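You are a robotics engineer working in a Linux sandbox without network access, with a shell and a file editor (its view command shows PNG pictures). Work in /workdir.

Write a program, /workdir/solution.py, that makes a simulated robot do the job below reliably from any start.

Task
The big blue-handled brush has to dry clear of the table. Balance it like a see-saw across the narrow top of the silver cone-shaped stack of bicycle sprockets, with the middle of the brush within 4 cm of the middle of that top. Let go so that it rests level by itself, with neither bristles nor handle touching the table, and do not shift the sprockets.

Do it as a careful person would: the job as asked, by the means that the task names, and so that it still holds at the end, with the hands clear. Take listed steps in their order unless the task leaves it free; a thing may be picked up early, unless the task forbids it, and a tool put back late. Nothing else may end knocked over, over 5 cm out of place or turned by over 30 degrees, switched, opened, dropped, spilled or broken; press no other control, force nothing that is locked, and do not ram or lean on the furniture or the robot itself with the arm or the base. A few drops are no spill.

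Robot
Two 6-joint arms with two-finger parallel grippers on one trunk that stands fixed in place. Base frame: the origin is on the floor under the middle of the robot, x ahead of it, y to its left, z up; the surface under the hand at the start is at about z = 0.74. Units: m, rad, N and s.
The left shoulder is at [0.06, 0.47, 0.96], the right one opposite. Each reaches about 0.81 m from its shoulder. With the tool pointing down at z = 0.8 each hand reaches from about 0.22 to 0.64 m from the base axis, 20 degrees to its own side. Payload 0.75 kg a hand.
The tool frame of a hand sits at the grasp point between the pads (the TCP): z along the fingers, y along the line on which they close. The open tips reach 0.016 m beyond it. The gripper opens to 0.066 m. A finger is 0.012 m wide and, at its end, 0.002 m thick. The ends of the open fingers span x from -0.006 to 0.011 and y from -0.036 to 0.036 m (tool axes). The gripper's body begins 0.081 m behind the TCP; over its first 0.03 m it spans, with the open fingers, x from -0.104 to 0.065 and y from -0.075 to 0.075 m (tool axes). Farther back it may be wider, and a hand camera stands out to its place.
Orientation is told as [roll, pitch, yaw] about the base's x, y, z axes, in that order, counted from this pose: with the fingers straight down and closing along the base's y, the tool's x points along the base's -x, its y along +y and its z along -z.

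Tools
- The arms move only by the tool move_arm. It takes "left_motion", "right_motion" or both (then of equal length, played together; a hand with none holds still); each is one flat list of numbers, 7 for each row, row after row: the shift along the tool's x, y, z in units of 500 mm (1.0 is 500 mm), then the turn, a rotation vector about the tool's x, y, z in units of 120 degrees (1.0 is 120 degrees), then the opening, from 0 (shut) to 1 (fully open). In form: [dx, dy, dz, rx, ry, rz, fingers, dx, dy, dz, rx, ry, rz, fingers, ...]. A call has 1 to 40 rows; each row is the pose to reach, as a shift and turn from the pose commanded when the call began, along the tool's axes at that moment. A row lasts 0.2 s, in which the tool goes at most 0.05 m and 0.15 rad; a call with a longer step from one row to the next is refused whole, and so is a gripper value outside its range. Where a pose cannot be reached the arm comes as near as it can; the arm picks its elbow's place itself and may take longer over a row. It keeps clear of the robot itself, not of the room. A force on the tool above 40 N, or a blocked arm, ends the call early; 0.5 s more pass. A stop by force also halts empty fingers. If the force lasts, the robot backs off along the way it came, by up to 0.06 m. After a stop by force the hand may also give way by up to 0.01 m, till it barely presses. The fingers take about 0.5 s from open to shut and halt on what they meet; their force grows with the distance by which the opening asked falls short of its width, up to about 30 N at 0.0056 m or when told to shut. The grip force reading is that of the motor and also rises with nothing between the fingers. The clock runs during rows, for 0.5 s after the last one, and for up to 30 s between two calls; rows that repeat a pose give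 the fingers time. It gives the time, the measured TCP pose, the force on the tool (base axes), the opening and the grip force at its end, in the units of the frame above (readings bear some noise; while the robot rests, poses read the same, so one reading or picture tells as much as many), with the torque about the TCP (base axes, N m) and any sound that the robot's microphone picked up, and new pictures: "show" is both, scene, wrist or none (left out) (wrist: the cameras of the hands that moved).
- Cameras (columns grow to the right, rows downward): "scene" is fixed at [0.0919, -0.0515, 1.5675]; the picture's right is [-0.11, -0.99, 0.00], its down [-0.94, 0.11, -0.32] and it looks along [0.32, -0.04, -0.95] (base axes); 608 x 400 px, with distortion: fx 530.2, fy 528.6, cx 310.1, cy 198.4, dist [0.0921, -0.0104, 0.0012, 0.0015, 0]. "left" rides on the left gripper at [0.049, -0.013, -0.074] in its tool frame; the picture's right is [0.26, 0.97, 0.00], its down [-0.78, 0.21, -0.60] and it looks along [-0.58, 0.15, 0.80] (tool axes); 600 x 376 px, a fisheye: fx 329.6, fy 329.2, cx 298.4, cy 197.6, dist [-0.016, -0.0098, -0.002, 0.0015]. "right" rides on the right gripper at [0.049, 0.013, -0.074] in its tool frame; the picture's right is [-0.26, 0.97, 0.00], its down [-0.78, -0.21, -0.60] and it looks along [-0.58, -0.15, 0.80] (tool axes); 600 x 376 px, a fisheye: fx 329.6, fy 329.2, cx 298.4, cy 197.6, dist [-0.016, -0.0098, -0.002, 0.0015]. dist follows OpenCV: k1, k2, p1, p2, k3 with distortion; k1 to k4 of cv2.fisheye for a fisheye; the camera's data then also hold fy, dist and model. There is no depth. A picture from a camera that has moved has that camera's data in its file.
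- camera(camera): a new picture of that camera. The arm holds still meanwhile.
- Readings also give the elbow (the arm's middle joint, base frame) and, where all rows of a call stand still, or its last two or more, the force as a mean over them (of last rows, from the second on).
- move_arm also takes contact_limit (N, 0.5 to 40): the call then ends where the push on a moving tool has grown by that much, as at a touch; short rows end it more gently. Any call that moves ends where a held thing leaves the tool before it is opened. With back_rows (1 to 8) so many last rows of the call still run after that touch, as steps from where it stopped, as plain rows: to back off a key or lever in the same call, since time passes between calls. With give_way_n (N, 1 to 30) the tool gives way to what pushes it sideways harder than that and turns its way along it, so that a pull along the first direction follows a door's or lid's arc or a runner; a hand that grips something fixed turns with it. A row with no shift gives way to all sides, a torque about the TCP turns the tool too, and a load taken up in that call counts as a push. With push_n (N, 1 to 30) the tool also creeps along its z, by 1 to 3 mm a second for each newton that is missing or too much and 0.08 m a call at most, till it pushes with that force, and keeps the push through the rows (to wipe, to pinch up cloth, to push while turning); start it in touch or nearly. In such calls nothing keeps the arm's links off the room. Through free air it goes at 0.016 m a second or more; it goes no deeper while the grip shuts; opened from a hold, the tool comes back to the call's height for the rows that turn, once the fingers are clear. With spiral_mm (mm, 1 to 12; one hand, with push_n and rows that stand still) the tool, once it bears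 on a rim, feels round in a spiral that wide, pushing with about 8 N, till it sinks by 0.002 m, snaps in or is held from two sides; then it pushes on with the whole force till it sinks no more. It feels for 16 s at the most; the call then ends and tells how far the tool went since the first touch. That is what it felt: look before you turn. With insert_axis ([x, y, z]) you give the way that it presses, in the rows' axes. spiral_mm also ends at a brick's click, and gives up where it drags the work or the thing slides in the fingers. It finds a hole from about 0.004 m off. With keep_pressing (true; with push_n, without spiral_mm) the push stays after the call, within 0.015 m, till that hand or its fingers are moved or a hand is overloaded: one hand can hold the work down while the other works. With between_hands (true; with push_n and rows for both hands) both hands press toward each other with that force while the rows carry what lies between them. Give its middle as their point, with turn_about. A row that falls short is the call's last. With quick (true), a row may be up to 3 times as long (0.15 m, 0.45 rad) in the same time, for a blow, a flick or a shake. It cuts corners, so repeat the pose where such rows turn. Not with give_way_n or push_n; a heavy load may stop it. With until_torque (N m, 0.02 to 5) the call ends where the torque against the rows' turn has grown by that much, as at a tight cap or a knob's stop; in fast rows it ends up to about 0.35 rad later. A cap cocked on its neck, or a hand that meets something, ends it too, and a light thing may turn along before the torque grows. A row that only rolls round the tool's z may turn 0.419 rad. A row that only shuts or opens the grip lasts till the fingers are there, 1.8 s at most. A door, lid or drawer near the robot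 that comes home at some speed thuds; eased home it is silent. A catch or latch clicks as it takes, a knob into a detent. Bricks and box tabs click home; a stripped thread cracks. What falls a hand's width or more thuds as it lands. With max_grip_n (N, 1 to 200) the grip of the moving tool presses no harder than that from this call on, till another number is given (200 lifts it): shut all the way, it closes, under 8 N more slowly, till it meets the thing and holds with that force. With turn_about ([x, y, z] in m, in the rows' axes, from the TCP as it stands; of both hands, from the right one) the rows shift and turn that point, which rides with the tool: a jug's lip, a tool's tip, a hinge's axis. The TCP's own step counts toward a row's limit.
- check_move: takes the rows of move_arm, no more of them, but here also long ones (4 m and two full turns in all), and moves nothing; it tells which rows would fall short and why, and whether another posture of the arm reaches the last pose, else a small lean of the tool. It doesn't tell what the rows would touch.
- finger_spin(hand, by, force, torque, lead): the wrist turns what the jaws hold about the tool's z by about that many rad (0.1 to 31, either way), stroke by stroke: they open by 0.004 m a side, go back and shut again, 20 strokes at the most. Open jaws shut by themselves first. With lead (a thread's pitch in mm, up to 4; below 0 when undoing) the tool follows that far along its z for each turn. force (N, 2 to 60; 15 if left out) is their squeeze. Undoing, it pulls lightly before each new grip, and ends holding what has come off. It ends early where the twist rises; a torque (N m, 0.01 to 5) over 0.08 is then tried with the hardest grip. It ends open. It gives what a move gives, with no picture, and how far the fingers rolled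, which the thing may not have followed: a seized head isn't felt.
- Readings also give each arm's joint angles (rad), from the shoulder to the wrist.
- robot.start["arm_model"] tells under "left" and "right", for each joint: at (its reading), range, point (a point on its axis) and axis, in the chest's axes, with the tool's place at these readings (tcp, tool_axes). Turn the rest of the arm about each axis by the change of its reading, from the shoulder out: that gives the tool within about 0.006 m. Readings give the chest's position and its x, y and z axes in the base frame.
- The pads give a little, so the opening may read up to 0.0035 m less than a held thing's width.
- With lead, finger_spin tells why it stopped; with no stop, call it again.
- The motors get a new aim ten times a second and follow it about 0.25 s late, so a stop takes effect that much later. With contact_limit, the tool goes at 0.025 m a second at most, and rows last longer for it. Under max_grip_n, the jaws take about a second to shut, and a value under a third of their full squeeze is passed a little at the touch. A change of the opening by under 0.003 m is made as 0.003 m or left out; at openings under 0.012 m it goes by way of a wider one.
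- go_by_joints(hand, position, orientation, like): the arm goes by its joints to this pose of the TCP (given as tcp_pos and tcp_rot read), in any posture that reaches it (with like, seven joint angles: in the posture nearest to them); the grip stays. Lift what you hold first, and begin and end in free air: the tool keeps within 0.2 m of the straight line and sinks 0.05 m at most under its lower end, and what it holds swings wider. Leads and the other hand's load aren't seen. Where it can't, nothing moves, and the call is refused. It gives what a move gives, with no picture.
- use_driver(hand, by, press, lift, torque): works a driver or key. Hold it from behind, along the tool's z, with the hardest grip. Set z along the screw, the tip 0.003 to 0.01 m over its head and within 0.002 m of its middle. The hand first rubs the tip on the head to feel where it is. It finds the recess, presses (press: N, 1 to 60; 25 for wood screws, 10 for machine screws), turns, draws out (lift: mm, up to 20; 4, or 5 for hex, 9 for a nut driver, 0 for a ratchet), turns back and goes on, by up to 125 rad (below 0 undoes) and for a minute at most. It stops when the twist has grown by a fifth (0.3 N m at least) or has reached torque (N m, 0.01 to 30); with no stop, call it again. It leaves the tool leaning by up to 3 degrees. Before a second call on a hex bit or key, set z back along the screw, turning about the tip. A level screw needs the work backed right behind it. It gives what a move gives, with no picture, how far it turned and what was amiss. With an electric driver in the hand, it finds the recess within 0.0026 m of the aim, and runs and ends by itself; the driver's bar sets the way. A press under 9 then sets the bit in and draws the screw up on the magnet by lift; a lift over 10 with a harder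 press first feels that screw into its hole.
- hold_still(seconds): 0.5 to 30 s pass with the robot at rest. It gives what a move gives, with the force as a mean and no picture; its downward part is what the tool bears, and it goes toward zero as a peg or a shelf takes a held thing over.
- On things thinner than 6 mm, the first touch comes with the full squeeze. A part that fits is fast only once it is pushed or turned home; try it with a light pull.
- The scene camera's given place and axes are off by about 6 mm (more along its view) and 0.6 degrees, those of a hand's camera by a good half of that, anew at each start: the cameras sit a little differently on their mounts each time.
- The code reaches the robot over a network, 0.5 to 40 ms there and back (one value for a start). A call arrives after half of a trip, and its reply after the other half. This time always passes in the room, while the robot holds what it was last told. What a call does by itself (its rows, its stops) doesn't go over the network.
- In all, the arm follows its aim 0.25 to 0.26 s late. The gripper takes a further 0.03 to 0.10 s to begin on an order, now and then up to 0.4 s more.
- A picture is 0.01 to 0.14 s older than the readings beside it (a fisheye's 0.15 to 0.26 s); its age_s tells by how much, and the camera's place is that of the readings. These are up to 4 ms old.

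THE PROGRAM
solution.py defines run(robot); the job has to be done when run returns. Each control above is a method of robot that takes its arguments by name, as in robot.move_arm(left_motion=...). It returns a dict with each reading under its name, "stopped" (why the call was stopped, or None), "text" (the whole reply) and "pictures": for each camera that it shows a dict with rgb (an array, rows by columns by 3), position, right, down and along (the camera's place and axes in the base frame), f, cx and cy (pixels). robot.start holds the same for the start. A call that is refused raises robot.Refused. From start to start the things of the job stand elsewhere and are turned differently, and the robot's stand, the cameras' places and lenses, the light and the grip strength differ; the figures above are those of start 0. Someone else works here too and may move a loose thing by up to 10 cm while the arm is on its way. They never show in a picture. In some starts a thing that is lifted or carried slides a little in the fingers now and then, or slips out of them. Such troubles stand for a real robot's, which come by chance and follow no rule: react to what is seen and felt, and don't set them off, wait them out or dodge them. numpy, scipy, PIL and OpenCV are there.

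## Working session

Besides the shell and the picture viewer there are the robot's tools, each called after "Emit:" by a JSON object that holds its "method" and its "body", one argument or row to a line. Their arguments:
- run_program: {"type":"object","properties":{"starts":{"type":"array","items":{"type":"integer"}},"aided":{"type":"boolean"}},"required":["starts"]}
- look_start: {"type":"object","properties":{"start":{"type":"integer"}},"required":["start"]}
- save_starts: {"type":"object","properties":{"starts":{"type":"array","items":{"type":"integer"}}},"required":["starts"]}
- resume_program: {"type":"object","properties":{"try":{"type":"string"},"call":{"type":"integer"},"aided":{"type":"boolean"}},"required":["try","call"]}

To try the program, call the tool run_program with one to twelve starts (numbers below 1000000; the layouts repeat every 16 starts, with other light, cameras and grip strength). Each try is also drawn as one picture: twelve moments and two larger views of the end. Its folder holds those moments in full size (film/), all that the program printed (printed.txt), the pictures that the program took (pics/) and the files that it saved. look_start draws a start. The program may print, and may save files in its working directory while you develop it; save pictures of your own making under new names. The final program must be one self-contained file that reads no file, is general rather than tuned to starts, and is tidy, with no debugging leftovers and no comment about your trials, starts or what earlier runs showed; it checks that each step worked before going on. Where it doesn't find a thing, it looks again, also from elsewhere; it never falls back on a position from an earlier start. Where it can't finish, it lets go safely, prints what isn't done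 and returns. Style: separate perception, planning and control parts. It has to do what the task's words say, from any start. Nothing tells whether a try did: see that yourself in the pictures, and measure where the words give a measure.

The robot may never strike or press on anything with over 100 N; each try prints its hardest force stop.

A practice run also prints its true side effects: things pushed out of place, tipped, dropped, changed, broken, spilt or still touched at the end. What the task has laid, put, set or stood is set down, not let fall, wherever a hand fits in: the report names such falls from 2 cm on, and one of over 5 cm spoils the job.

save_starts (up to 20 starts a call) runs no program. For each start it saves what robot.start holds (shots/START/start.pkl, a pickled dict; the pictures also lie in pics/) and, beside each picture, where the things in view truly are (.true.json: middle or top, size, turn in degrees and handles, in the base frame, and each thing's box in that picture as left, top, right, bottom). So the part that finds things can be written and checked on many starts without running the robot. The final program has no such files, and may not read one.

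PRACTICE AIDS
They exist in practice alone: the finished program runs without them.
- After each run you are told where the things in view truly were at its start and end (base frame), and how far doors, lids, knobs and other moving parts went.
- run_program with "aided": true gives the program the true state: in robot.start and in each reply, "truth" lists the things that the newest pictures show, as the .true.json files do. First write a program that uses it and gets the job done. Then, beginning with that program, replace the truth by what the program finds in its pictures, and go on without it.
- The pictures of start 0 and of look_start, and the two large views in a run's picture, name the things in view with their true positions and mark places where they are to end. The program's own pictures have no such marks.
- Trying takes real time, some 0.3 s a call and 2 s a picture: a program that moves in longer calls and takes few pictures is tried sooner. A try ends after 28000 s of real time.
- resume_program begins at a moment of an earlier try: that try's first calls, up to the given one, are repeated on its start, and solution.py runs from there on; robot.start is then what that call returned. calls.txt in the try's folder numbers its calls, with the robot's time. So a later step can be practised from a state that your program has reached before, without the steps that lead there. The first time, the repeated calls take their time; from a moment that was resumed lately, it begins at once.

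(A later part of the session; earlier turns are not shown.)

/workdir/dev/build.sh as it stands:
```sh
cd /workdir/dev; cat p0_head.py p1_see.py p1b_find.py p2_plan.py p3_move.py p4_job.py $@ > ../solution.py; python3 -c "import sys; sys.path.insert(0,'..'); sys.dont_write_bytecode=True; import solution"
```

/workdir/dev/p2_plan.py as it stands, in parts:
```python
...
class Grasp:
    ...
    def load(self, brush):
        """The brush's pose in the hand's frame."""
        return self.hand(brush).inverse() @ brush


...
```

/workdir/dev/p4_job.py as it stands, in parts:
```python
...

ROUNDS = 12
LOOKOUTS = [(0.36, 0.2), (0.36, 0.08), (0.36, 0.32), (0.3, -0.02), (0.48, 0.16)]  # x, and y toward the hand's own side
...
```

Emit:
{"method": "run_program", "body": {
  "starts": [100,101,102,103,104,105,106,107]
}}

```text
start 100: the program ran to its end; ended at 96 s after 66 calls; force stops 0; side effects: none; picture: runs/017_start100/film.png
truly, at the start (base frame, m): degreasing brush middle [0.414, -0.235, 0.748], turned -48.0 degrees; freewheel middle [0.445, 0.073, 0.757], turned 119.0 degrees; freewheel sprockets middle [0.445, 0.073, 0.752], turned to 0.0 degrees (shut 0.0, open 360.0); grease brush middle [0.43, 0.22, 0.746], turned -10.0 degrees; zip slider middle [0.658, -0.287, 0.765], slid to 0.0 (shut 0.0, open 0.197); handlebar display middle [0.633, -0.181, 0.767], turned -90.0 degrees; minus key middle [0.59, -0.157, 0.757], slid to -0.0 (shut 0.0, open 0.002); display lead middle [0.623, -0.061, 0.752]; case lid middle [0.768, -0.362, 0.78], turned to -0.0 degrees (shut 0.0, open 170.0); zip case middle [0.768, -0.362, 0.754], turned -78.0 degrees; display plug middle [0.625, 0.296, 0.744], turned 180.0 degrees; throttle grip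 middle [0.704, -0.069, 0.76], turned to -0.0 degrees (shut 0.0, open 65.0); hose clamp middle [0.799, -0.211, 0.75], turned -90.0 degrees; axle plate middle [0.801, -0.217, 0.742], turned -90.0 degrees; throttle lead middle [0.764, 0.153, 0.744]; right clamp band middle [0.819, -0.208, 0.75], turned to 0.0 degrees (shut 0.0, open 15.0)
truly, at the end (base frame, m): degreasing brush middle [0.444, 0.077, 0.782], turned -48.0 degrees; freewheel middle [0.445, 0.073, 0.757], turned 119.0 degrees; grease brush middle [0.43, 0.22, 0.746], turned -10.0 degrees; display plug middle [0.625, 0.296, 0.744], turned 180.0 degrees; zip slider middle [0.658, -0.287, 0.765], slid to 0.0 (shut 0.0, open 0.197); handlebar display middle [0.633, -0.181, 0.767], turned -90.0 degrees; minus key middle [0.59, -0.157, 0.757], slid to -0.0 (shut 0.0, open 0.002); power key middle [0.603, -0.156, 0.771], slid to -0.0 (shut 0.0, open 0.002); plus key middle [0.616, -0.154, 0.785], slid to -0.0 (shut 0.0, open 0.002)
truly, parts that move: freewheel sprockets turns from 0 (shut) to 360 (open) degrees: 0 at the start, 0 to 0 on the way, -0 at the end; zip slider slides from 0 (shut) to 197 (open) mm: 0 at the start, 0 to 0 on the way, 0 at the end; minus key slides from 0 (shut) to 2 (open) mm: -0 at the start, -0 to -0 on the way, -0 at the end; case lid turns from 0 (shut) to 170 (open) degrees: -0 at the start, -0 to -0 on the way, -0 at the end; throttle grip turns from 0 (shut) to 65 (open) degrees: -0 at the start, -0 to -0 on the way, -0 at the end; right clamp band turns from 0 (shut) to 15 (open) degrees: 0 at the start, 0 to 0 on the way, 0 at the end; power key slides from 0 (shut) to 2 (open) mm: -0 at the start, -0 to -0 on the way, -0 at the end; plus key slides from 0 (shut)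 to 2 (open) mm: -0 at the start, -0 to -0 on the way, -0 at the end
Looking again: the brush has moved.
Done: the brush rests level on the sprocket stack.

start 101: the program ran to its end; ended at 106 s after 76 calls; force stops 0; side effects: none; picture: runs/017_start101/film.png
truly, at the start (base frame, m): degreasing brush middle [0.402, -0.209, 0.748], turned 49.0 degrees; freewheel middle [0.432, 0.119, 0.757], turned 69.0 degrees; freewheel sprockets middle [0.432, 0.119, 0.752], turned to 0.0 degrees (shut 0.0, open 360.0); display lead middle [0.573, 0.039, 0.752]; plus key middle [0.566, -0.054, 0.785], slid to -0.0 (shut 0.0, open 0.002); power key middle [0.553, -0.056, 0.771], slid to -0.0 (shut 0.0, open 0.002); minus key middle [0.54, -0.058, 0.757], slid to -0.0 (shut 0.0, open 0.002); grease brush middle [0.38, 0.32, 0.746], turned -10.0 degrees; handlebar display middle [0.583, -0.081, 0.767], turned -90.0 degrees; throttle grip middle [0.654, 0.031, 0.76], turned to -0.0 degrees (shut 0.0, open 65.0); zip slider middle [0.608, -0.187, 0.765], slid to 0.0 (shut 0.0, open 0.197); twist throttle middle [0.73, 0.035, 0.761], turned -78.0 degrees; display plug middle [0.575, 0.396, 0.744], turned 180.0 degrees; throttle lead middle [0.714, 0.252, 0.744]; hose clamp middle [0.719, -0.046, 0.75], turned -90.0 degrees; torque arm middle [0.728, -0.035, 0.742], turned -90.0 degrees
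truly, at the end (base frame, m): degreasing brush middle [0.436, 0.125, 0.782], turned -102.0 degrees; freewheel middle [0.432, 0.119, 0.757], turned 69.0 degrees; grease brush middle [0.38, 0.32, 0.746], turned -10.0 degrees; display plug middle [0.575, 0.396, 0.744], turned 180.0 degrees; freewheel sprockets middle [0.432, 0.119, 0.752], turned to -0.0 degrees (shut 0.0, open 360.0); cut-off brake middle [0.618, -0.708, 0.756], turned -90.0 degrees; zip slider middle [0.608, -0.187, 0.765], slid to 0.0 (shut 0.0, open 0.197)
truly, parts that move: freewheel sprockets turns from 0 (shut) to 360 (open) degrees: 0 at the start, 0 to 0 on the way, -0 at the end; plus key slides from 0 (shut) to 2 (open) mm: -0 at the start, -0 to -0 on the way, -0 at the end; power key slides from 0 (shut) to 2 (open) mm: -0 at the start, -0 to -0 on the way, -0 at the end; minus key slides from 0 (shut) to 2 (open) mm: -0 at the start, -0 to -0 on the way, -0 at the end; throttle grip turns from 0 (shut) to 65 (open) degrees: -0 at the start, -0 to -0 on the way, -0 at the end; zip slider slides from 0 (shut) to 197 (open) mm: 0 at the start, 0 to 0 on the way, 0 at the end; case lid turns from 0 (shut) to 170 (open) degrees: -0 at the start, -0 to -0 on the way, -0 at the end; left clamp screw turns from 0 (shut) to 360 (open) degrees: 0 at the start, 0 to 0 on the way, 0 at the end
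Looking again: the right arm stopped (stopped in row 5 (right hand): the held thing left the tool; the commanded pose is now the measured one).
Done: the brush rests level on the sprocket stack.

start 102: the program ran to its end; ended at 71 s after 44 calls; force stops 0; side effects: none; picture: runs/017_start102/film.png
truly, at the start (base frame, m): degreasing brush middle [0.327, -0.065, 0.748], turned 163.0 degrees; freewheel middle [0.406, 0.19, 0.757], turned 18.0 degrees; grease brush middle [0.38, 0.32, 0.746], turned -10.0 degrees; plus key middle [0.566, -0.054, 0.785], slid to -0.0 (shut 0.0, open 0.002); power key middle [0.553, -0.056, 0.771], slid to -0.0 (shut 0.0, open 0.002); minus key middle [0.54, -0.058, 0.757], slid to -0.0 (shut 0.0, open 0.002); freewheel sprockets middle [0.406, 0.19, 0.752], turned to 0.0 degrees (shut 0.0, open 360.0); display plug middle [0.575, 0.396, 0.744], turned 180.0 degrees; handlebar display middle [0.583, -0.081, 0.767], turned -90.0 degrees; display lead middle [0.573, 0.039, 0.752]; zip slider middle [0.608, -0.187, 0.765], slid to 0.0 (shut 0.0, open 0.197); throttle grip middle [0.654, 0.031, 0.76], turned to -0.0 degrees (shut 0.0, open 65.0); throttle lead middle [0.714, 0.252, 0.744]; hose clamp middle [0.719, -0.046, 0.75], turned -90.0 degrees
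truly, at the end (base frame, m): degreasing brush middle [0.406, 0.193, 0.782], turned -46.0 degrees; freewheel middle [0.406, 0.19, 0.757], turned 18.0 degrees; grease brush middle [0.38, 0.32, 0.746], turned -10.0 degrees; display plug middle [0.575, 0.396, 0.744], turned 180.0 degrees; freewheel sprockets middle [0.406, 0.19, 0.752], turned to 0.0 degrees (shut 0.0, open 360.0); cut-off brake middle [0.618, -0.708, 0.756], turned -90.0 degrees; zip slider middle [0.608, -0.187, 0.765], slid to 0.0 (shut 0.0, open 0.197)
truly, parts that move: plus key slides from 0 (shut) to 2 (open) mm: -0 at the start, -0 to -0 on the way, -0 at the end; power key slides from 0 (shut) to 2 (open) mm: -0 at the start, -0 to -0 on the way, -0 at the end; minus key slides from 0 (shut) to 2 (open) mm: -0 at the start, -0 to -0 on the way, -0 at the end; freewheel sprockets turns from 0 (shut) to 360 (open) degrees: 0 at the start, 0 to 0 on the way, 0 at the end; zip slider slides from 0 (shut) to 197 (open) mm: 0 at the start, 0 to 0 on the way, 0 at the end; throttle grip turns from 0 (shut) to 65 (open) degrees: -0 at the start, -0 to -0 on the way, -0 at the end; case lid turns from 0 (shut) to 170 (open) degrees: -0 at the start, -0 to -0 on the way, -0 at the end; left clamp band turns from 0 (shut) to 15 (open) degrees: -0 at the start, -0 to -0 on the way, -0 at the end
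Looking again: the brush has moved.
Done: the brush rests level on the sprocket stack.

start 103: the program ran to its end; ended at 76 s after 55 calls; force stops 0; side effects: none; picture: runs/017_start103/film.png
truly, at the start (base frame, m): degreasing brush middle [0.298, -0.107, 0.748], turned -28.0 degrees; freewheel middle [0.302, 0.19, 0.757], turned 30.0 degrees; grease brush middle [0.38, 0.27, 0.746], turned -10.0 degrees; plus key middle [0.566, -0.104, 0.785], slid to -0.0 (shut 0.0, open 0.002); power key middle [0.553, -0.106, 0.771], slid to -0.0 (shut 0.0, open 0.002); minus key middle [0.54, -0.108, 0.757], slid to -0.0 (shut 0.0, open 0.002); freewheel sprockets middle [0.302, 0.19, 0.752], turned to 0.0 degrees (shut 0.0, open 360.0); display plug middle [0.575, 0.346, 0.744], turned 180.0 degrees; handlebar display middle [0.583, -0.131, 0.767], turned -90.0 degrees; display lead middle [0.573, -0.011, 0.752]; zip slider middle [0.608, -0.237, 0.765], slid to 0.0 (shut 0.0, open 0.197); throttle grip middle [0.654, -0.019, 0.76], turned to -0.0 degrees (shut 0.0, open 65.0); throttle lead middle [0.714, 0.202, 0.744]; hose clamp middle [0.719, -0.096, 0.75], turned -90.0 degrees; torque arm middle [0.728, -0.085, 0.742], turned -90.0 degrees; axle plate middle [0.731, -0.106, 0.742], turned -90.0 degrees
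truly, at the end (base frame, m): degreasing brush middle [0.299, 0.196, 0.782], turned -60.0 degrees; freewheel middle [0.302, 0.19, 0.757], turned 30.0 degrees; grease brush middle [0.38, 0.27, 0.746], turned -10.0 degrees; display plug middle [0.575, 0.346, 0.744], turned 180.0 degrees; freewheel sprockets middle [0.302, 0.19, 0.752], turned to 0.0 degrees (shut 0.0, open 360.0); handlebar display middle [0.583, -0.131, 0.767], turned -90.0 degrees; case lid middle [0.718, -0.312, 0.78], turned to -0.0 degrees (shut 0.0, open 170.0)
truly, parts that move: plus key slides from 0 (shut) to 2 (open) mm: -0 at the start, -0 to -0 on the way, -0 at the end; power key slides from 0 (shut) to 2 (open) mm: -0 at the start, -0 to -0 on the way, -0 at the end; minus key slides from 0 (shut) to 2 (open) mm: -0 at the start, -0 to -0 on the way, -0 at the end; freewheel sprockets turns from 0 (shut) to 360 (open) degrees: 0 at the start, 0 to 0 on the way, 0 at the end; zip slider slides from 0 (shut) to 197 (open) mm: 0 at the start, 0 to 0 on the way, 0 at the end; throttle grip turns from 0 (shut) to 65 (open) degrees: -0 at the start, -0 to -0 on the way, -0 at the end; left clamp band turns from 0 (shut) to 15 (open) degrees: -0 at the start, -0 to -0 on the way, -0 at the end; case lid turns from 0 (shut) to 170 (open) degrees: -0 at the start, -0 to -0 on the way, -0 at the end
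Done: the brush rests level on the sprocket stack.

start 104: the program ran to its end; ended at 57 s after 39 calls; force stops 0; side effects: none; picture: runs/017_start104/film.png
truly, at the start (base frame, m): degreasing brush middle [0.28, -0.139, 0.748], turned -43.0 degrees; freewheel middle [0.315, 0.118, 0.757], turned -38.0 degrees; freewheel sprockets middle [0.315, 0.118, 0.752], turned to 0.0 degrees (shut 0.0, open 360.0); grease brush middle [0.38, 0.22, 0.746], turned -10.0 degrees; plus key middle [0.566, -0.154, 0.785], slid to -0.0 (shut 0.0, open 0.002); power key middle [0.553, -0.156, 0.771], slid to -0.0 (shut 0.0, open 0.002); minus key middle [0.54, -0.158, 0.757], slid to -0.0 (shut 0.0, open 0.002); display plug middle [0.575, 0.296, 0.744], turned 180.0 degrees; display lead middle [0.573, -0.061, 0.752]; handlebar display middle [0.583, -0.181, 0.767], turned -90.0 degrees; throttle lead middle [0.714, 0.152, 0.744]; throttle grip middle [0.654, -0.069, 0.76], turned to -0.0 degrees (shut 0.0, open 65.0); zip slider middle [0.608, -0.287, 0.765], slid to 0.0 (shut 0.0, open 0.197); twist throttle middle [0.73, -0.065, 0.761], turned -78.0 degrees
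truly, at the end (base frame, m): degreasing brush middle [0.314, 0.124, 0.782], turned -97.0 degrees; freewheel middle [0.315, 0.118, 0.757], turned -38.0 degrees; grease brush middle [0.38, 0.22, 0.746], turned -10.0 degrees; display plug middle [0.575, 0.296, 0.744], turned 180.0 degrees; zip slider middle [0.608, -0.287, 0.765], slid to 0.0 (shut 0.0, open 0.197); freewheel sprockets middle [0.315, 0.118, 0.752], turned to -0.0 degrees (shut 0.0, open 360.0); handlebar display middle [0.583, -0.181, 0.767], turned -90.0 degrees; minus key middle [0.54, -0.158, 0.757], slid to -0.0 (shut 0.0, open 0.002); power key middle [0.553, -0.156, 0.771], slid to -0.0 (shut 0.0, open 0.002); plus key middle [0.566, -0.154, 0.785], slid to -0.0 (shut 0.0, open 0.002); case lid middle [0.718, -0.362, 0.78], turned to -0.0 degrees (shut 0.0, open 170.0); zip case middle [0.718, -0.362, 0.754], turned -78.0 degrees
truly, parts that move: freewheel sprockets turns from 0 (shut) to 360 (open) degrees: 0 at the start, 0 to 0 on the way, -0 at the end; plus key slides from 0 (shut) to 2 (open) mm: -0 at the start, -0 to -0 on the way, -0 at the end; power key slides from 0 (shut) to 2 (open) mm: -0 at the start, -0 to -0 on the way, -0 at the end; minus key slides from 0 (shut) to 2 (open) mm: -0 at the start, -0 to -0 on the way, -0 at the end; throttle grip turns from 0 (shut) to 65 (open) degrees: -0 at the start, -0 to -0 on the way, -0 at the end; zip slider slides from 0 (shut) to 197 (open) mm: 0 at the start, 0 to 0 on the way, 0 at the end; case lid turns from 0 (shut) to 170 (open) degrees: -0 at the start, -0 to -0 on the way, -0 at the end; left clamp band turns from 0 (shut) to 15 (open) degrees: -0 at the start, -0 to -0 on the way, -0 at the end
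Done: the brush rests level on the sprocket stack.

start 105: the program ran to its end; ended at 178 s after 132 calls; force stops 0; side effects: none; picture: runs/017_start105/film.png
truly, at the start (base frame, m): degreasing brush middle [0.347, -0.133, 0.748], turned 42.0 degrees; freewheel middle [0.42, 0.022, 0.757], turned -7.0 degrees; zip slider middle [0.608, -0.237, 0.765], slid to 0.0 (shut 0.0, open 0.197); handlebar display middle [0.583, -0.131, 0.767], turned -90.0 degrees; plus key middle [0.566, -0.104, 0.785], slid to -0.0 (shut 0.0, open 0.002); power key middle [0.553, -0.106, 0.771], slid to -0.0 (shut 0.0, open 0.002); minus key middle [0.54, -0.108, 0.757], slid to -0.0 (shut 0.0, open 0.002); case lid middle [0.718, -0.312, 0.78], turned to -0.0 degrees (shut 0.0, open 170.0); freewheel sprockets middle [0.42, 0.022, 0.752], turned to 0.0 degrees (shut 0.0, open 360.0); zip case middle [0.718, -0.312, 0.754], turned -78.0 degrees; grease brush middle [0.38, 0.27, 0.746], turned -10.0 degrees; hose clamp middle [0.749, -0.161, 0.75], turned -90.0 degrees; display lead middle [0.573, -0.011, 0.752]; axle plate middle [0.751, -0.167, 0.742], turned -90.0 degrees; right clamp band middle [0.769, -0.158, 0.75], turned to 0.0 degrees (shut 0.0, open 15.0); throttle grip middle [0.654, -0.019, 0.76], turned to -0.0 degrees (shut 0.0, open 65.0)
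truly, at the end (base frame, m): degreasing brush middle [0.416, 0.02, 0.782], turned 62.0 degrees; freewheel middle [0.42, 0.022, 0.757], turned -7.0 degrees; grease brush middle [0.38, 0.27, 0.746], turned -10.0 degrees; display plug middle [0.575, 0.346, 0.744], turned 180.0 degrees; zip slider middle [0.608, -0.237, 0.765], slid to 0.0 (shut 0.0, open 0.197); handlebar display middle [0.583, -0.131, 0.767], turned -90.0 degrees; case lid middle [0.718, -0.312, 0.78], turned to -0.0 degrees (shut 0.0, open 170.0)
truly, parts that move: zip slider slides from 0 (shut) to 197 (open) mm: 0 at the start, 0 to 0 on the way, 0 at the end; plus key slides from 0 (shut) to 2 (open) mm: -0 at the start, -0 to -0 on the way, -0 at the end; power key slides from 0 (shut) to 2 (open) mm: -0 at the start, -0 to -0 on the way, -0 at the end; minus key slides from 0 (shut) to 2 (open) mm: -0 at the start, -0 to -0 on the way, -0 at the end; case lid turns from 0 (shut) to 170 (open) degrees: -0 at the start, -0 to -0 on the way, -0 at the end; freewheel sprockets turns from 0 (shut) to 360 (open) degrees: 0 at the start, -0.3 to 0 on the way, -0.3 at the end; right clamp band turns from 0 (shut) to 15 (open) degrees: 0 at the start, 0 to 0 on the way, 0 at the end; throttle grip turns from 0 (shut) to 65 (open) degrees: -0 at the start, -0 to -0 on the way, -0 at the end
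Looking again: the brush has moved.
Looking again: the right arm stopped (stopped in row 3 (right hand): the held thing left the tool; the commanded pose is now the measured one).
Looking again: the right arm stopped (stopped in row 12 (right hand): the held thing left the tool; the commanded pose is now the measured one).
Looking again: the left arm stopped (stopped in row 5 (left hand): the held thing left the tool; the commanded pose is now the measured one).
Looking again: the right arm stopped (stopped in row 6 (right hand): the held thing left the tool; the commanded pose is now the measured one).
Done: the brush rests level on the sprocket stack.

start 106: the program ran to its end; ended at 95 s after 68 calls; force stops 0; side effects: none; picture: runs/017_start106/film.png
truly, at the start (base frame, m): degreasing brush middle [0.291, -0.143, 0.748], turned -149.0 degrees; freewheel middle [0.395, 0.116, 0.757], turned 14.0 degrees; minus key middle [0.54, -0.058, 0.757], slid to -0.0 (shut 0.0, open 0.002); power key middle [0.553, -0.056, 0.771], slid to -0.0 (shut 0.0, open 0.002); plus key middle [0.566, -0.054, 0.785], slid to -0.0 (shut 0.0, open 0.002); handlebar display middle [0.583, -0.081, 0.767], turned -90.0 degrees; zip slider middle [0.608, -0.187, 0.765], slid to 0.0 (shut 0.0, open 0.197); freewheel sprockets middle [0.395, 0.116, 0.752], turned to 0.0 degrees (shut 0.0, open 360.0); grease brush middle [0.38, 0.32, 0.746], turned -10.0 degrees; display lead middle [0.573, 0.039, 0.752]; case lid middle [0.718, -0.262, 0.78], turned to -0.0 degrees (shut 0.0, open 170.0); throttle grip middle [0.654, 0.031, 0.76], turned to -0.0 degrees (shut 0.0, open 65.0); zip case middle [0.718, -0.262, 0.754], turned -78.0 degrees; hose clamp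 middle [0.719, -0.046, 0.75], turned -90.0 degrees; hose clamp middle [0.749, -0.111, 0.75], turned -90.0 degrees; torque arm middle [0.728, -0.035, 0.742], turned -90.0 degrees
truly, at the end (base frame, m): degreasing brush middle [0.39, 0.114, 0.782], turned -36.0 degrees; freewheel middle [0.395, 0.116, 0.757], turned 14.0 degrees; grease brush middle [0.38, 0.32, 0.746], turned -10.0 degrees; display plug middle [0.575, 0.396, 0.744], turned 180.0 degrees; freewheel sprockets middle [0.395, 0.116, 0.752], turned to -0.0 degrees (shut 0.0, open 360.0); cut-off brake middle [0.618, -0.708, 0.756], turned -90.0 degrees; zip slider middle [0.608, -0.187, 0.765], slid to 0.0 (shut 0.0, open 0.197)
truly, parts that move: minus key slides from 0 (shut) to 2 (open) mm: -0 at the start, -0 to -0 on the way, -0 at the end; power key slides from 0 (shut) to 2 (open) mm: -0 at the start, -0 to -0 on the way, -0 at the end; plus key slides from 0 (shut) to 2 (open) mm: -0 at the start, -0 to -0 on the way, -0 at the end; zip slider slides from 0 (shut) to 197 (open) mm: 0 at the start, 0 to 0 on the way, 0 at the end; freewheel sprockets turns from 0 (shut) to 360 (open) degrees: 0 at the start, 0 to 0 on the way, -0 at the end; case lid turns from 0 (shut) to 170 (open) degrees: -0 at the start, -0 to -0 on the way, -0 at the end; throttle grip turns from 0 (shut) to 65 (open) degrees: -0 at the start, -0 to -0 on the way, -0 at the end; left clamp band turns from 0 (shut) to 15 (open) degrees: -0 at the start, -0 to -0 on the way, -0 at the end
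Looking again: the right arm stopped (stopped in row 6 (right hand): the held thing left the tool; the commanded pose is now the measured one).
Done: the brush rests level on the sprocket stack.

start 107: the program ran to its end; ended at 56 s after 38 calls; force stops 0; side effects: none; picture: runs/017_start107/film.png
truly, at the start (base frame, m): degreasing brush middle [0.392, -0.232, 0.748], turned 155.0 degrees; freewheel middle [0.373, 0.012, 0.757], turned -46.0 degrees; freewheel sprockets middle [0.373, 0.012, 0.752], turned to 0.0 degrees (shut 0.0, open 360.0); zip slider middle [0.658, -0.287, 0.765], slid to 0.0 (shut 0.0, open 0.197); handlebar display middle [0.633, -0.181, 0.767], turned -90.0 degrees; power key middle [0.603, -0.156, 0.771], slid to -0.0 (shut 0.0, open 0.002); minus key middle [0.59, -0.158, 0.757], slid to -0.0 (shut 0.0, open 0.002); plus key middle [0.616, -0.154, 0.785], slid to -0.0 (shut 0.0, open 0.002); grease brush middle [0.43, 0.22, 0.746], turned -10.0 degrees; case lid middle [0.768, -0.362, 0.78], turned to -0.0 degrees (shut 0.0, open 170.0); display lead middle [0.623, -0.061, 0.752]; zip case middle [0.768, -0.362, 0.754], turned -78.0 degrees; throttle grip middle [0.704, -0.069, 0.76], turned to -0.0 degrees (shut 0.0, open 65.0); hose clamp middle [0.799, -0.211, 0.75], turned -90.0 degrees; axle plate middle [0.801, -0.217, 0.742], turned -90.0 degrees; torque arm middle [0.802, -0.2, 0.742], turned -90.0 degrees
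truly, at the end (base frame, m): degreasing brush middle [0.376, 0.022, 0.781], turned -97.0 degrees; freewheel middle [0.373, 0.012, 0.757], turned -46.0 degrees; grease brush middle [0.43, 0.22, 0.746], turned -10.0 degrees; display plug middle [0.625, 0.296, 0.744], turned 180.0 degrees; zip slider middle [0.658, -0.287, 0.765], slid to 0.0 (shut 0.0, open 0.197); handlebar display middle [0.633, -0.181, 0.767], turned -90.0 degrees; minus key middle [0.59, -0.158, 0.757], slid to -0.0 (shut 0.0, open 0.002); power key middle [0.603, -0.156, 0.771], slid to -0.0 (shut 0.0, open 0.002); plus key middle [0.616, -0.154, 0.785], slid to -0.0 (shut 0.0, open 0.002)
truly, parts that move: freewheel sprockets turns from 0 (shut) to 360 (open) degrees: 0 at the start, 0 to 0 on the way, -0 at the end; zip slider slides from 0 (shut) to 197 (open) mm: 0 at the start, 0 to 0 on the way, 0 at the end; power key slides from 0 (shut) to 2 (open) mm: -0 at the start, -0 to -0 on the way, -0 at the end; minus key slides from 0 (shut) to 2 (open) mm: -0 at the start, -0 to -0 on the way, -0 at the end; plus key slides from 0 (shut) to 2 (open) mm: -0 at the start, -0 to -0 on the way, -0 at the end; case lid turns from 0 (shut) to 170 (open) degrees: -0 at the start, -0 to -0 on the way, -0 at the end; throttle grip turns from 0 (shut) to 65 (open) degrees: -0 at the start, -0 to -0 on the way, -0 at the end; left clamp screw turns from 0 (shut) to 360 (open) degrees: 0 at the start, 0 to 0 on the way, 0 at the end
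Done: the brush rests level on the sprocket stack.
```

```bash
cd /workdir/dev; python3 rep.py 2 017_start105 | grep -v "survey " | grep -E "GRASP|STOP|pick/_check|pick/grip|pick/_line_up  |pick/travel|balance|lay" | cut -c1-170
```

```text
 GRASP right (-0.033, 1, 0.26, 0.0) [-5.   4.2 -1.1] 63
6   advance/_pk/pick/travel/_mv/move 10.7 [2.7 2.2 1.1] z 0.8411 F [10.1, 12.1, -5.3] w 0.066
7   advance/_pk/pick/grip 12.2 [2.1 2.1 1.6] z 0.8416 F [7.8, 8.2, -5.8] w 0.0449
  9 _pk/pick/_line_up      brush NO 0.35  26 p -2 r 2 hand@[-26.8 -15.3  28.2] 
 GRASP right (0.03, 1, -0.26, 0.0) [-5.   4.2 -1.1] 63
16   advance/_pk/pick/travel/_mv/move 25.6 [-1.5  0.6 -0.3] z 0.8397 F [-11.0, -16.2, -0.7] w 0.066
 19 _pk/pick/_line_up      brush ok 0.99  93 p -1 r 2 hand@[26.7  6.2 21.6] 
 22 _pk/pick/_line_up      brush ok 1.00  91 p -1 r 2 hand@[29.1  0.4 20.9] 
 24 _pk/pick/_line_up      brush ok 0.96  80 p -1 r 2 hand@[31.2  2.7 -4.5] 
25   advance/_pk/pick/grip 33.9 [1.5 1.6 0.5] z 0.7659 F [0.2, 0.5, 6.4] w 0.0502
 26 _pk/pick/_check_load   brush ok 1.00  84 p -1 r 3 hand@[31.7 -0.2 -5. ] 
27   advance/_pk/pick/travel/_mv/move 36.3 [-0.9 -1.1 -1.4] z 0.82 F [-2.0, -3.1, -8.1] w 0.0502
28   advance/_pk/pick/travel/_mv/move 37.0 [0.3 0.4 1.9] z 0.8233 F [-5.3, -8.2, -5.9] w 0.0502
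 29 _pk/pick/_check_load   brush ok 1.00  81 p -1 r 3 hand@[32.1 -0.6 -5.6] 
30 STOP move_arm:advance/balance/_find_stack/travel/_mv/move stopped in row 3 (right hand): the held thing left the tool; the commanded pose is now the measured one
30   advance/balance/_find_stack/travel/_mv/move 39.3 [-91.2 -48.8   4.8] z 0.8231 F [-6.6, -9.8, -0.9] w 0.0
 GRASP right (0.03, 1, -0.26, 0.0) [-5.   4.2 -1.1] 63
38   advance/_pk/pick/travel/_mv/move 52.4 [0.6 0.5 1.6] z 0.8416 F [-14.0, -17.2, 0.8] w 0.066
 41 _pk/pick/_line_up      brush ok 0.96  91 p -2 r 2 hand@[21.9  6.6 20.5] 
 43 _pk/pick/_line_up      brush ok 0.96  86 p -2 r 2 hand@[28.7 -0.4 21.4] 
 46 _pk/pick/_line_up      brush ok 0.88  72 p -1 r 2 hand@[28.9  2.4 -5.6] 
47   advance/_pk/pick/grip 61.1 [-1.  -0.5 -0.4] z 0.7655 F [6.1, 6.4, 6.3] w 0.0502
 48 _pk/pick/_check_load   brush ok 0.99  78 p -2 r 3 hand@[29.  -0.1 -6.4] 
49   advance/_pk/pick/travel/_mv/move 63.5 [-0.7 -1.2 -2.8] z 0.819 F [0.1, -0.5, -8.8] w 0.0502
50   advance/_pk/pick/travel/_mv/move 64.2 [1.5 1.2 0.6] z 0.8224 F [15.3, 20.4, -5.2] w 0.0502
 51 _pk/pick/_check_load   brush ok 1.00  83 p -1 r 4 hand@[29.1 -0.6 -6.1] 
52 STOP move_arm:advance/balance/_find_stack/travel/_mv/move stopped in row 12 (right hand): the held thing left the tool; the commanded pose is now the measured one
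52   advance/balance/_find_stack/travel/_mv/move 68.4 [-45.4 -22.2   2.3] z 0.8201 F [-5.1, -9.2, -1.0] w 0.0
 GRASP left (0.03, -1, 0.26, 0.0) [ 1.8 -3.  -5.9] 59
61   advance/_pk/pick/travel/_mv/move 84.7 [-0.9  0.5 -0.6] z 0.8394 F [-10.9, 17.2, 1.7] w 0.066
 65 _pk/pick/_line_up      brush ok 0.90 117 p -1 r -1 hand@[32.  -7.1 27.3] 
 69 _pk/pick/_line_up      brush ok 0.91 116 p -1 r -1 hand@[27.7 -0.7 23. ] 
 71 _pk/pick/_line_up      brush ok 0.80 104 p -1 r -1 hand@[30.1 -0.7 -7.8] 
72   advance/_pk/pick/grip 94.5 [-0.4  2.1 -3.2] z 0.7592 F [0.8, 0.6, 6.1] w 0.0502
 73 _pk/pick/_check_load   brush ok 0.78 101 p -0 r -1 hand@[ 29.8   0.4 -10.6] 
74 STOP move_arm:advance/_pk/pick/travel/_mv/move stopped in row 5 (left hand): the held thing left the tool; the commanded pose is now the measured one
74   advance/_pk/pick/travel/_mv/move 97.6 [-0.6  1.2 -1.1] z 0.8131 F [-0.6, -1.1, 0.7] w 0.0
 GRASP right (0.03, -1, 0.26, 0.0) [-5.   4.2 -1.1] 63
83   advance/_pk/pick/travel/_mv/move 114.3 [0.  0.2 0. ] z 0.84 F [-11.4, -20.4, 1.0] w 0.0657
 85 _pk/pick/_line_up      brush ok 0.86 113 p 4 r 0 hand@[35.6 -5.7 27. ] 
 87 _pk/pick/_line_up      brush ok 0.85 109 p 4 r 1 hand@[32.   0.4 21.6] 
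 90 _pk/pick/_line_up      brush ok 0.82 107 p 3 r 1 hand@[31.6  1.  -5.5] 
91   advance/_pk/pick/grip 122.0 [ 1.6  0.7 -0.1] z 0.7622 F [-10.8, -17.7, 3.6] w 0.0502
 92 _pk/pick/_check_load   brush ok 0.79 104 p 3 r 1 hand@[31.5 -0.8 -5.8] 
93 STOP move_arm:advance/_pk/pick/travel/_mv/move stopped in row 6 (right hand): the held thing left the tool; the commanded pose is now the measured one
93   advance/_pk/pick/travel/_mv/move 125.1 [0.1 1.1 0.7] z 0.8274 F [-5.8, -9.2, -1.1] w 0.0
 GRASP right (-0.033, 1, 0.26, 0.0) [-3.4  4.9 -1. ] 64
102   advance/_pk/pick/travel/_mv/move 143.2 [3.2 1.6 2.1] z 0.8421 F [12.8, 12.5, -4.2] w 0.066
103   advance/_pk/pick/grip 144.7 [2.8 1.4 2.4] z 0.8424 F [13.1, 12.7, -4.7] w 0.0449
105 _pk/pick/_line_up      brush ok 0.61  78 p 5 r 1 hand@[-26.4  16.   20.2] 
108 _pk/pick/_line_up      brush ok 0.96 124 p 4 r 0 hand@[-31.7  -0.3  19.7] 
110 _pk/pick/_line_up      brush ok 0.97 129 p 4 r 0 hand@[-31.3  -0.4  -4.6] 
111   advance/_pk/pick/grip 152.7 [1.9 1.1 0.5] z 0.767 F [-10.0, -10.0, 4.3] w 0.0228
112 _pk/pick/_check_load   brush ok 0.99  70 p 4 r 0 hand@[-29.6  -0.4  -6. ] 
113   advance/_pk/pick/travel/_mv/move 155.1 [-1.9 -2.1 -2.2] z 0.821 F [-2.2, -2.8, -8.8] w 0.0228
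114   advance/_pk/pick/travel/_mv/move 155.8 [0.8 0.8 0.9] z 0.8241 F [1.1, 0.1, -7.5] w 0.0228
115 _pk/pick/_check_load   brush ok 0.99  70 p 4 r -0 hand@[-29.4  -0.5  -6. ] 
116   advance/balance/_find_stack/travel/_mv/move 159.2 [-1.8 -0.  -0.4] z 0.8176 F [-14.4, -23.5, 1.3] w 0.0228
117 balance/_find_stack/_c brush ok 0.93  62 p -0 r 0 hand@[-30.2   0.7  -6. ] 
117 balance/_find_stack/_c stack ok 0.98  50 rel [-44.4 -62.4 -34.8] z 0.773 
118   advance/balance/reach/_mv/move 162.0 [0.9 2.  2. ] z 0.8131 F [14.0, 19.8, -5.5] w 0.0228
119   advance/balance/reach/_mv/move 162.7 [-0.1 -0.7  0.1] z 0.8112 F [14.1, 19.5, -6.5] w 0.0228
120 balance/_check_load    brush ok 0.96  69 p 0 r 0 hand@[-31.3   0.4  -4.5] 
120 balance/_check_load    stack ok 0.69  22 rel [  4.3  -1.8 -25.4] z 0.775 
121   advance/balance/reach/_mv/move 164.3 [1.8 0.5 2.8] z 0.8033 F [3.2, 4.9, 3.9] w 0.0228
122   advance/balance/reach/_mv/move 165.0 [ 0.2 -0.5 -0.5] z 0.8 F [3.8, 5.4, 5.0] w 0.0228
123 balance/_check_load    brush ok 0.96  65 p -0 r 0 hand@[-29.4   0.8  -5.9] 
123 balance/_check_load    stack ok 0.79  22 rel [  8.4  -1.1 -14. ] z 0.776 
124   advance/balance/_let_go/_mv/move 166.9 [-0.4 -0.1  2.2] z 0.7933 F [-11.8, -14.3, 7.0] w 0.0228
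125   advance/balance/_let_go/_open/grip 168.4 [ 0.2 -0.3 -1.3] z 0.7898 F [-12.5, -16.0, 2.5] w 0.0446
126   advance/balance/_let_go/_open/_mv/move 170.0 [ 1.3  0.5 -2. ] z 0.8215 F [11.6, 17.0, -6.7] w 0.0446
```

View /workdir/runs/017_start105/film.png

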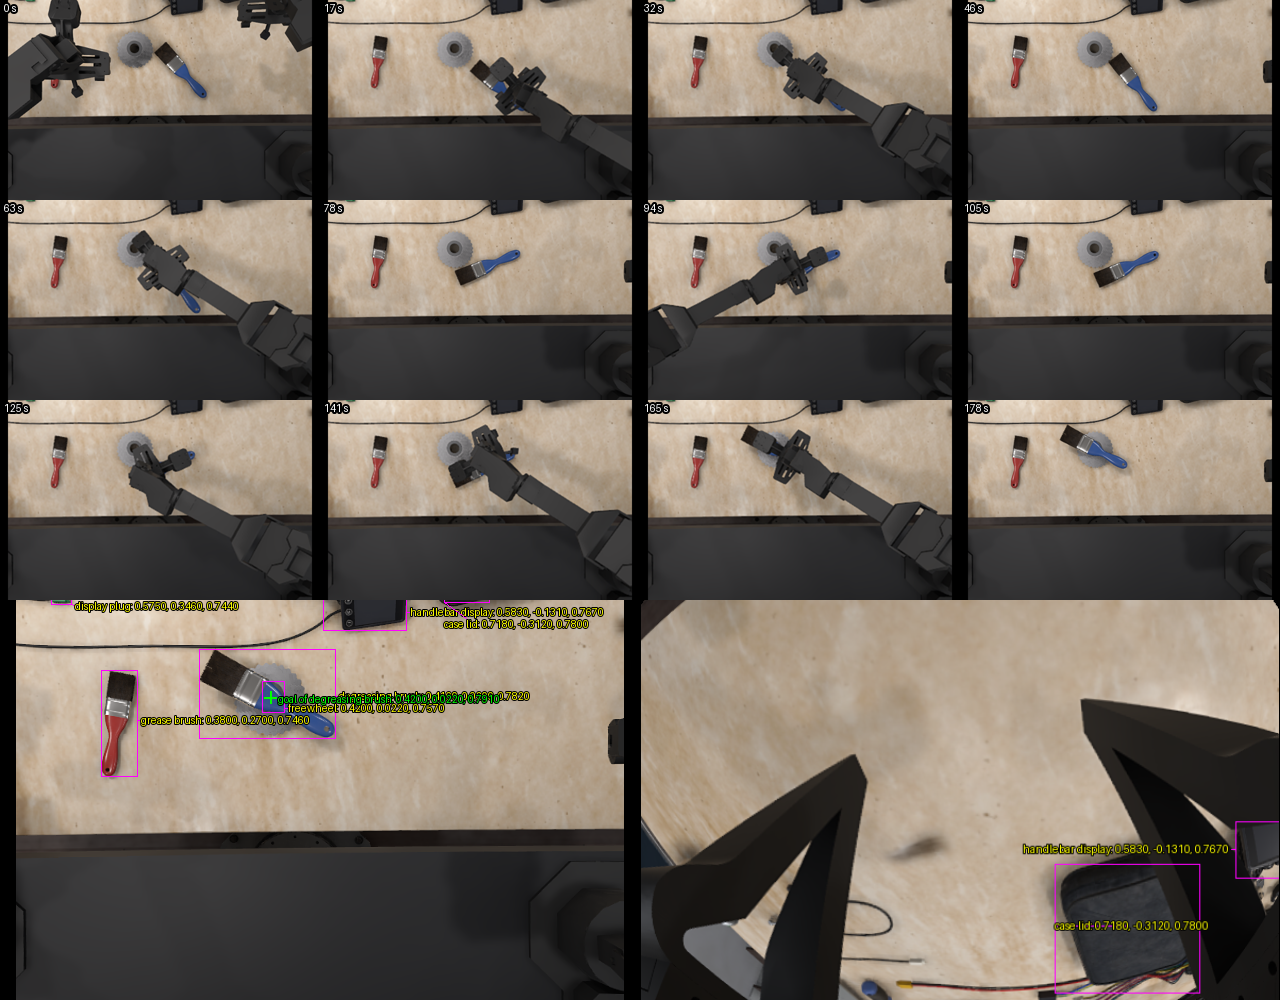

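```bash
cd /workdir/dev; cat > s1.py <<'E'
import pickle,glob,numpy as np,collections,sys
tot=collections.Counter()
for f in sorted(glob.glob('/workdir/runs/*/log.pkl')):
    run=f.split('/')[-2]
    if len(sys.argv)>1 and run<sys.argv[1]: continue
    L=pickle.load(open(f,'rb')); g=None; ev=[]; held=False
    for e in L:
        if len(e)!=3: break
        n,k,r=e
        if n=='note:grasp': g=k['g']; side=k['side']
        if g and n.endswith('pick/grip') and k[side+'_motion'][6]==0:
            ev.append([g[0],r[side+'_grasp_force'],'ok']); held=True
        if held and isinstance(r,dict) and r.get('stopped') and 'left the tool' in r['stopped']:
            ev[-1][2]='SLIP@'+n.split('/')[-4]+r['stopped'].split('(')[0].split('row')[1]; held=False
    for e in ev: tot[(e[0],e[2][:4])]+=1
    if any(e[2]!='ok' for e in ev): print(run,ev)
print(tot)
E
python3 s1.py
```

```text
009_start2 [[0.03, 33.4, 'ok'], [0.03, 32.7, 'SLIP@pick 6 '], [0.03, 33.4, 'ok']]
012_start14 [[0.03, 22.5, 'SLIP@pick 5 '], [0.03, 23.2, 'SLIP@pick 1 '], [0.03, 23.1, 'ok'], [0.03, 22.6, 'ok'], [0.03, 23.0, 'ok']]
012_start23 [[0.03, 32.7, 'ok'], [0.03, 33.7, 'SLIP@balance 15 ']]
015_start8 [[-0.033, 24.0, 'SLIP@pick 5 '], [-0.033, 23.9, 'ok']]
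016_start23 [[-0.033, 33.6, 'SLIP@pick 3 ']]
017_start101 [[0.03, 31.0, 'SLIP@pick 5 '], [0.03, 30.8, 'ok'], [0.03, 31.3, 'ok']]
017_start105 [[0.03, 32.9, 'SLIP@_find_stack 3 '], [0.03, 33.4, 'SLIP@_find_stack 12 '], [0.03, 33.2, 'SLIP@pick 5 '], [0.03, 33.0, 'SLIP@pick 6 '], [-0.033, 33.6, 'ok']]
017_start106 [[0.03, 25.6, 'SLIP@pick 6 '], [0.03, 24.9, 'ok'], [0.03, 25.1, 'ok']]
Counter({(0.03, 'ok'): 50, (0.03, 'SLIP'): 10, (-0.033, 'ok'): 8, (-0.033, 'SLIP'): 2})
```

```bash
cd /workdir/dev; sed -i 's/^ROUNDS = 12/ROUNDS = 16/' p4_job.py; bash build.sh proxy.py
```

```text
(no output)
```

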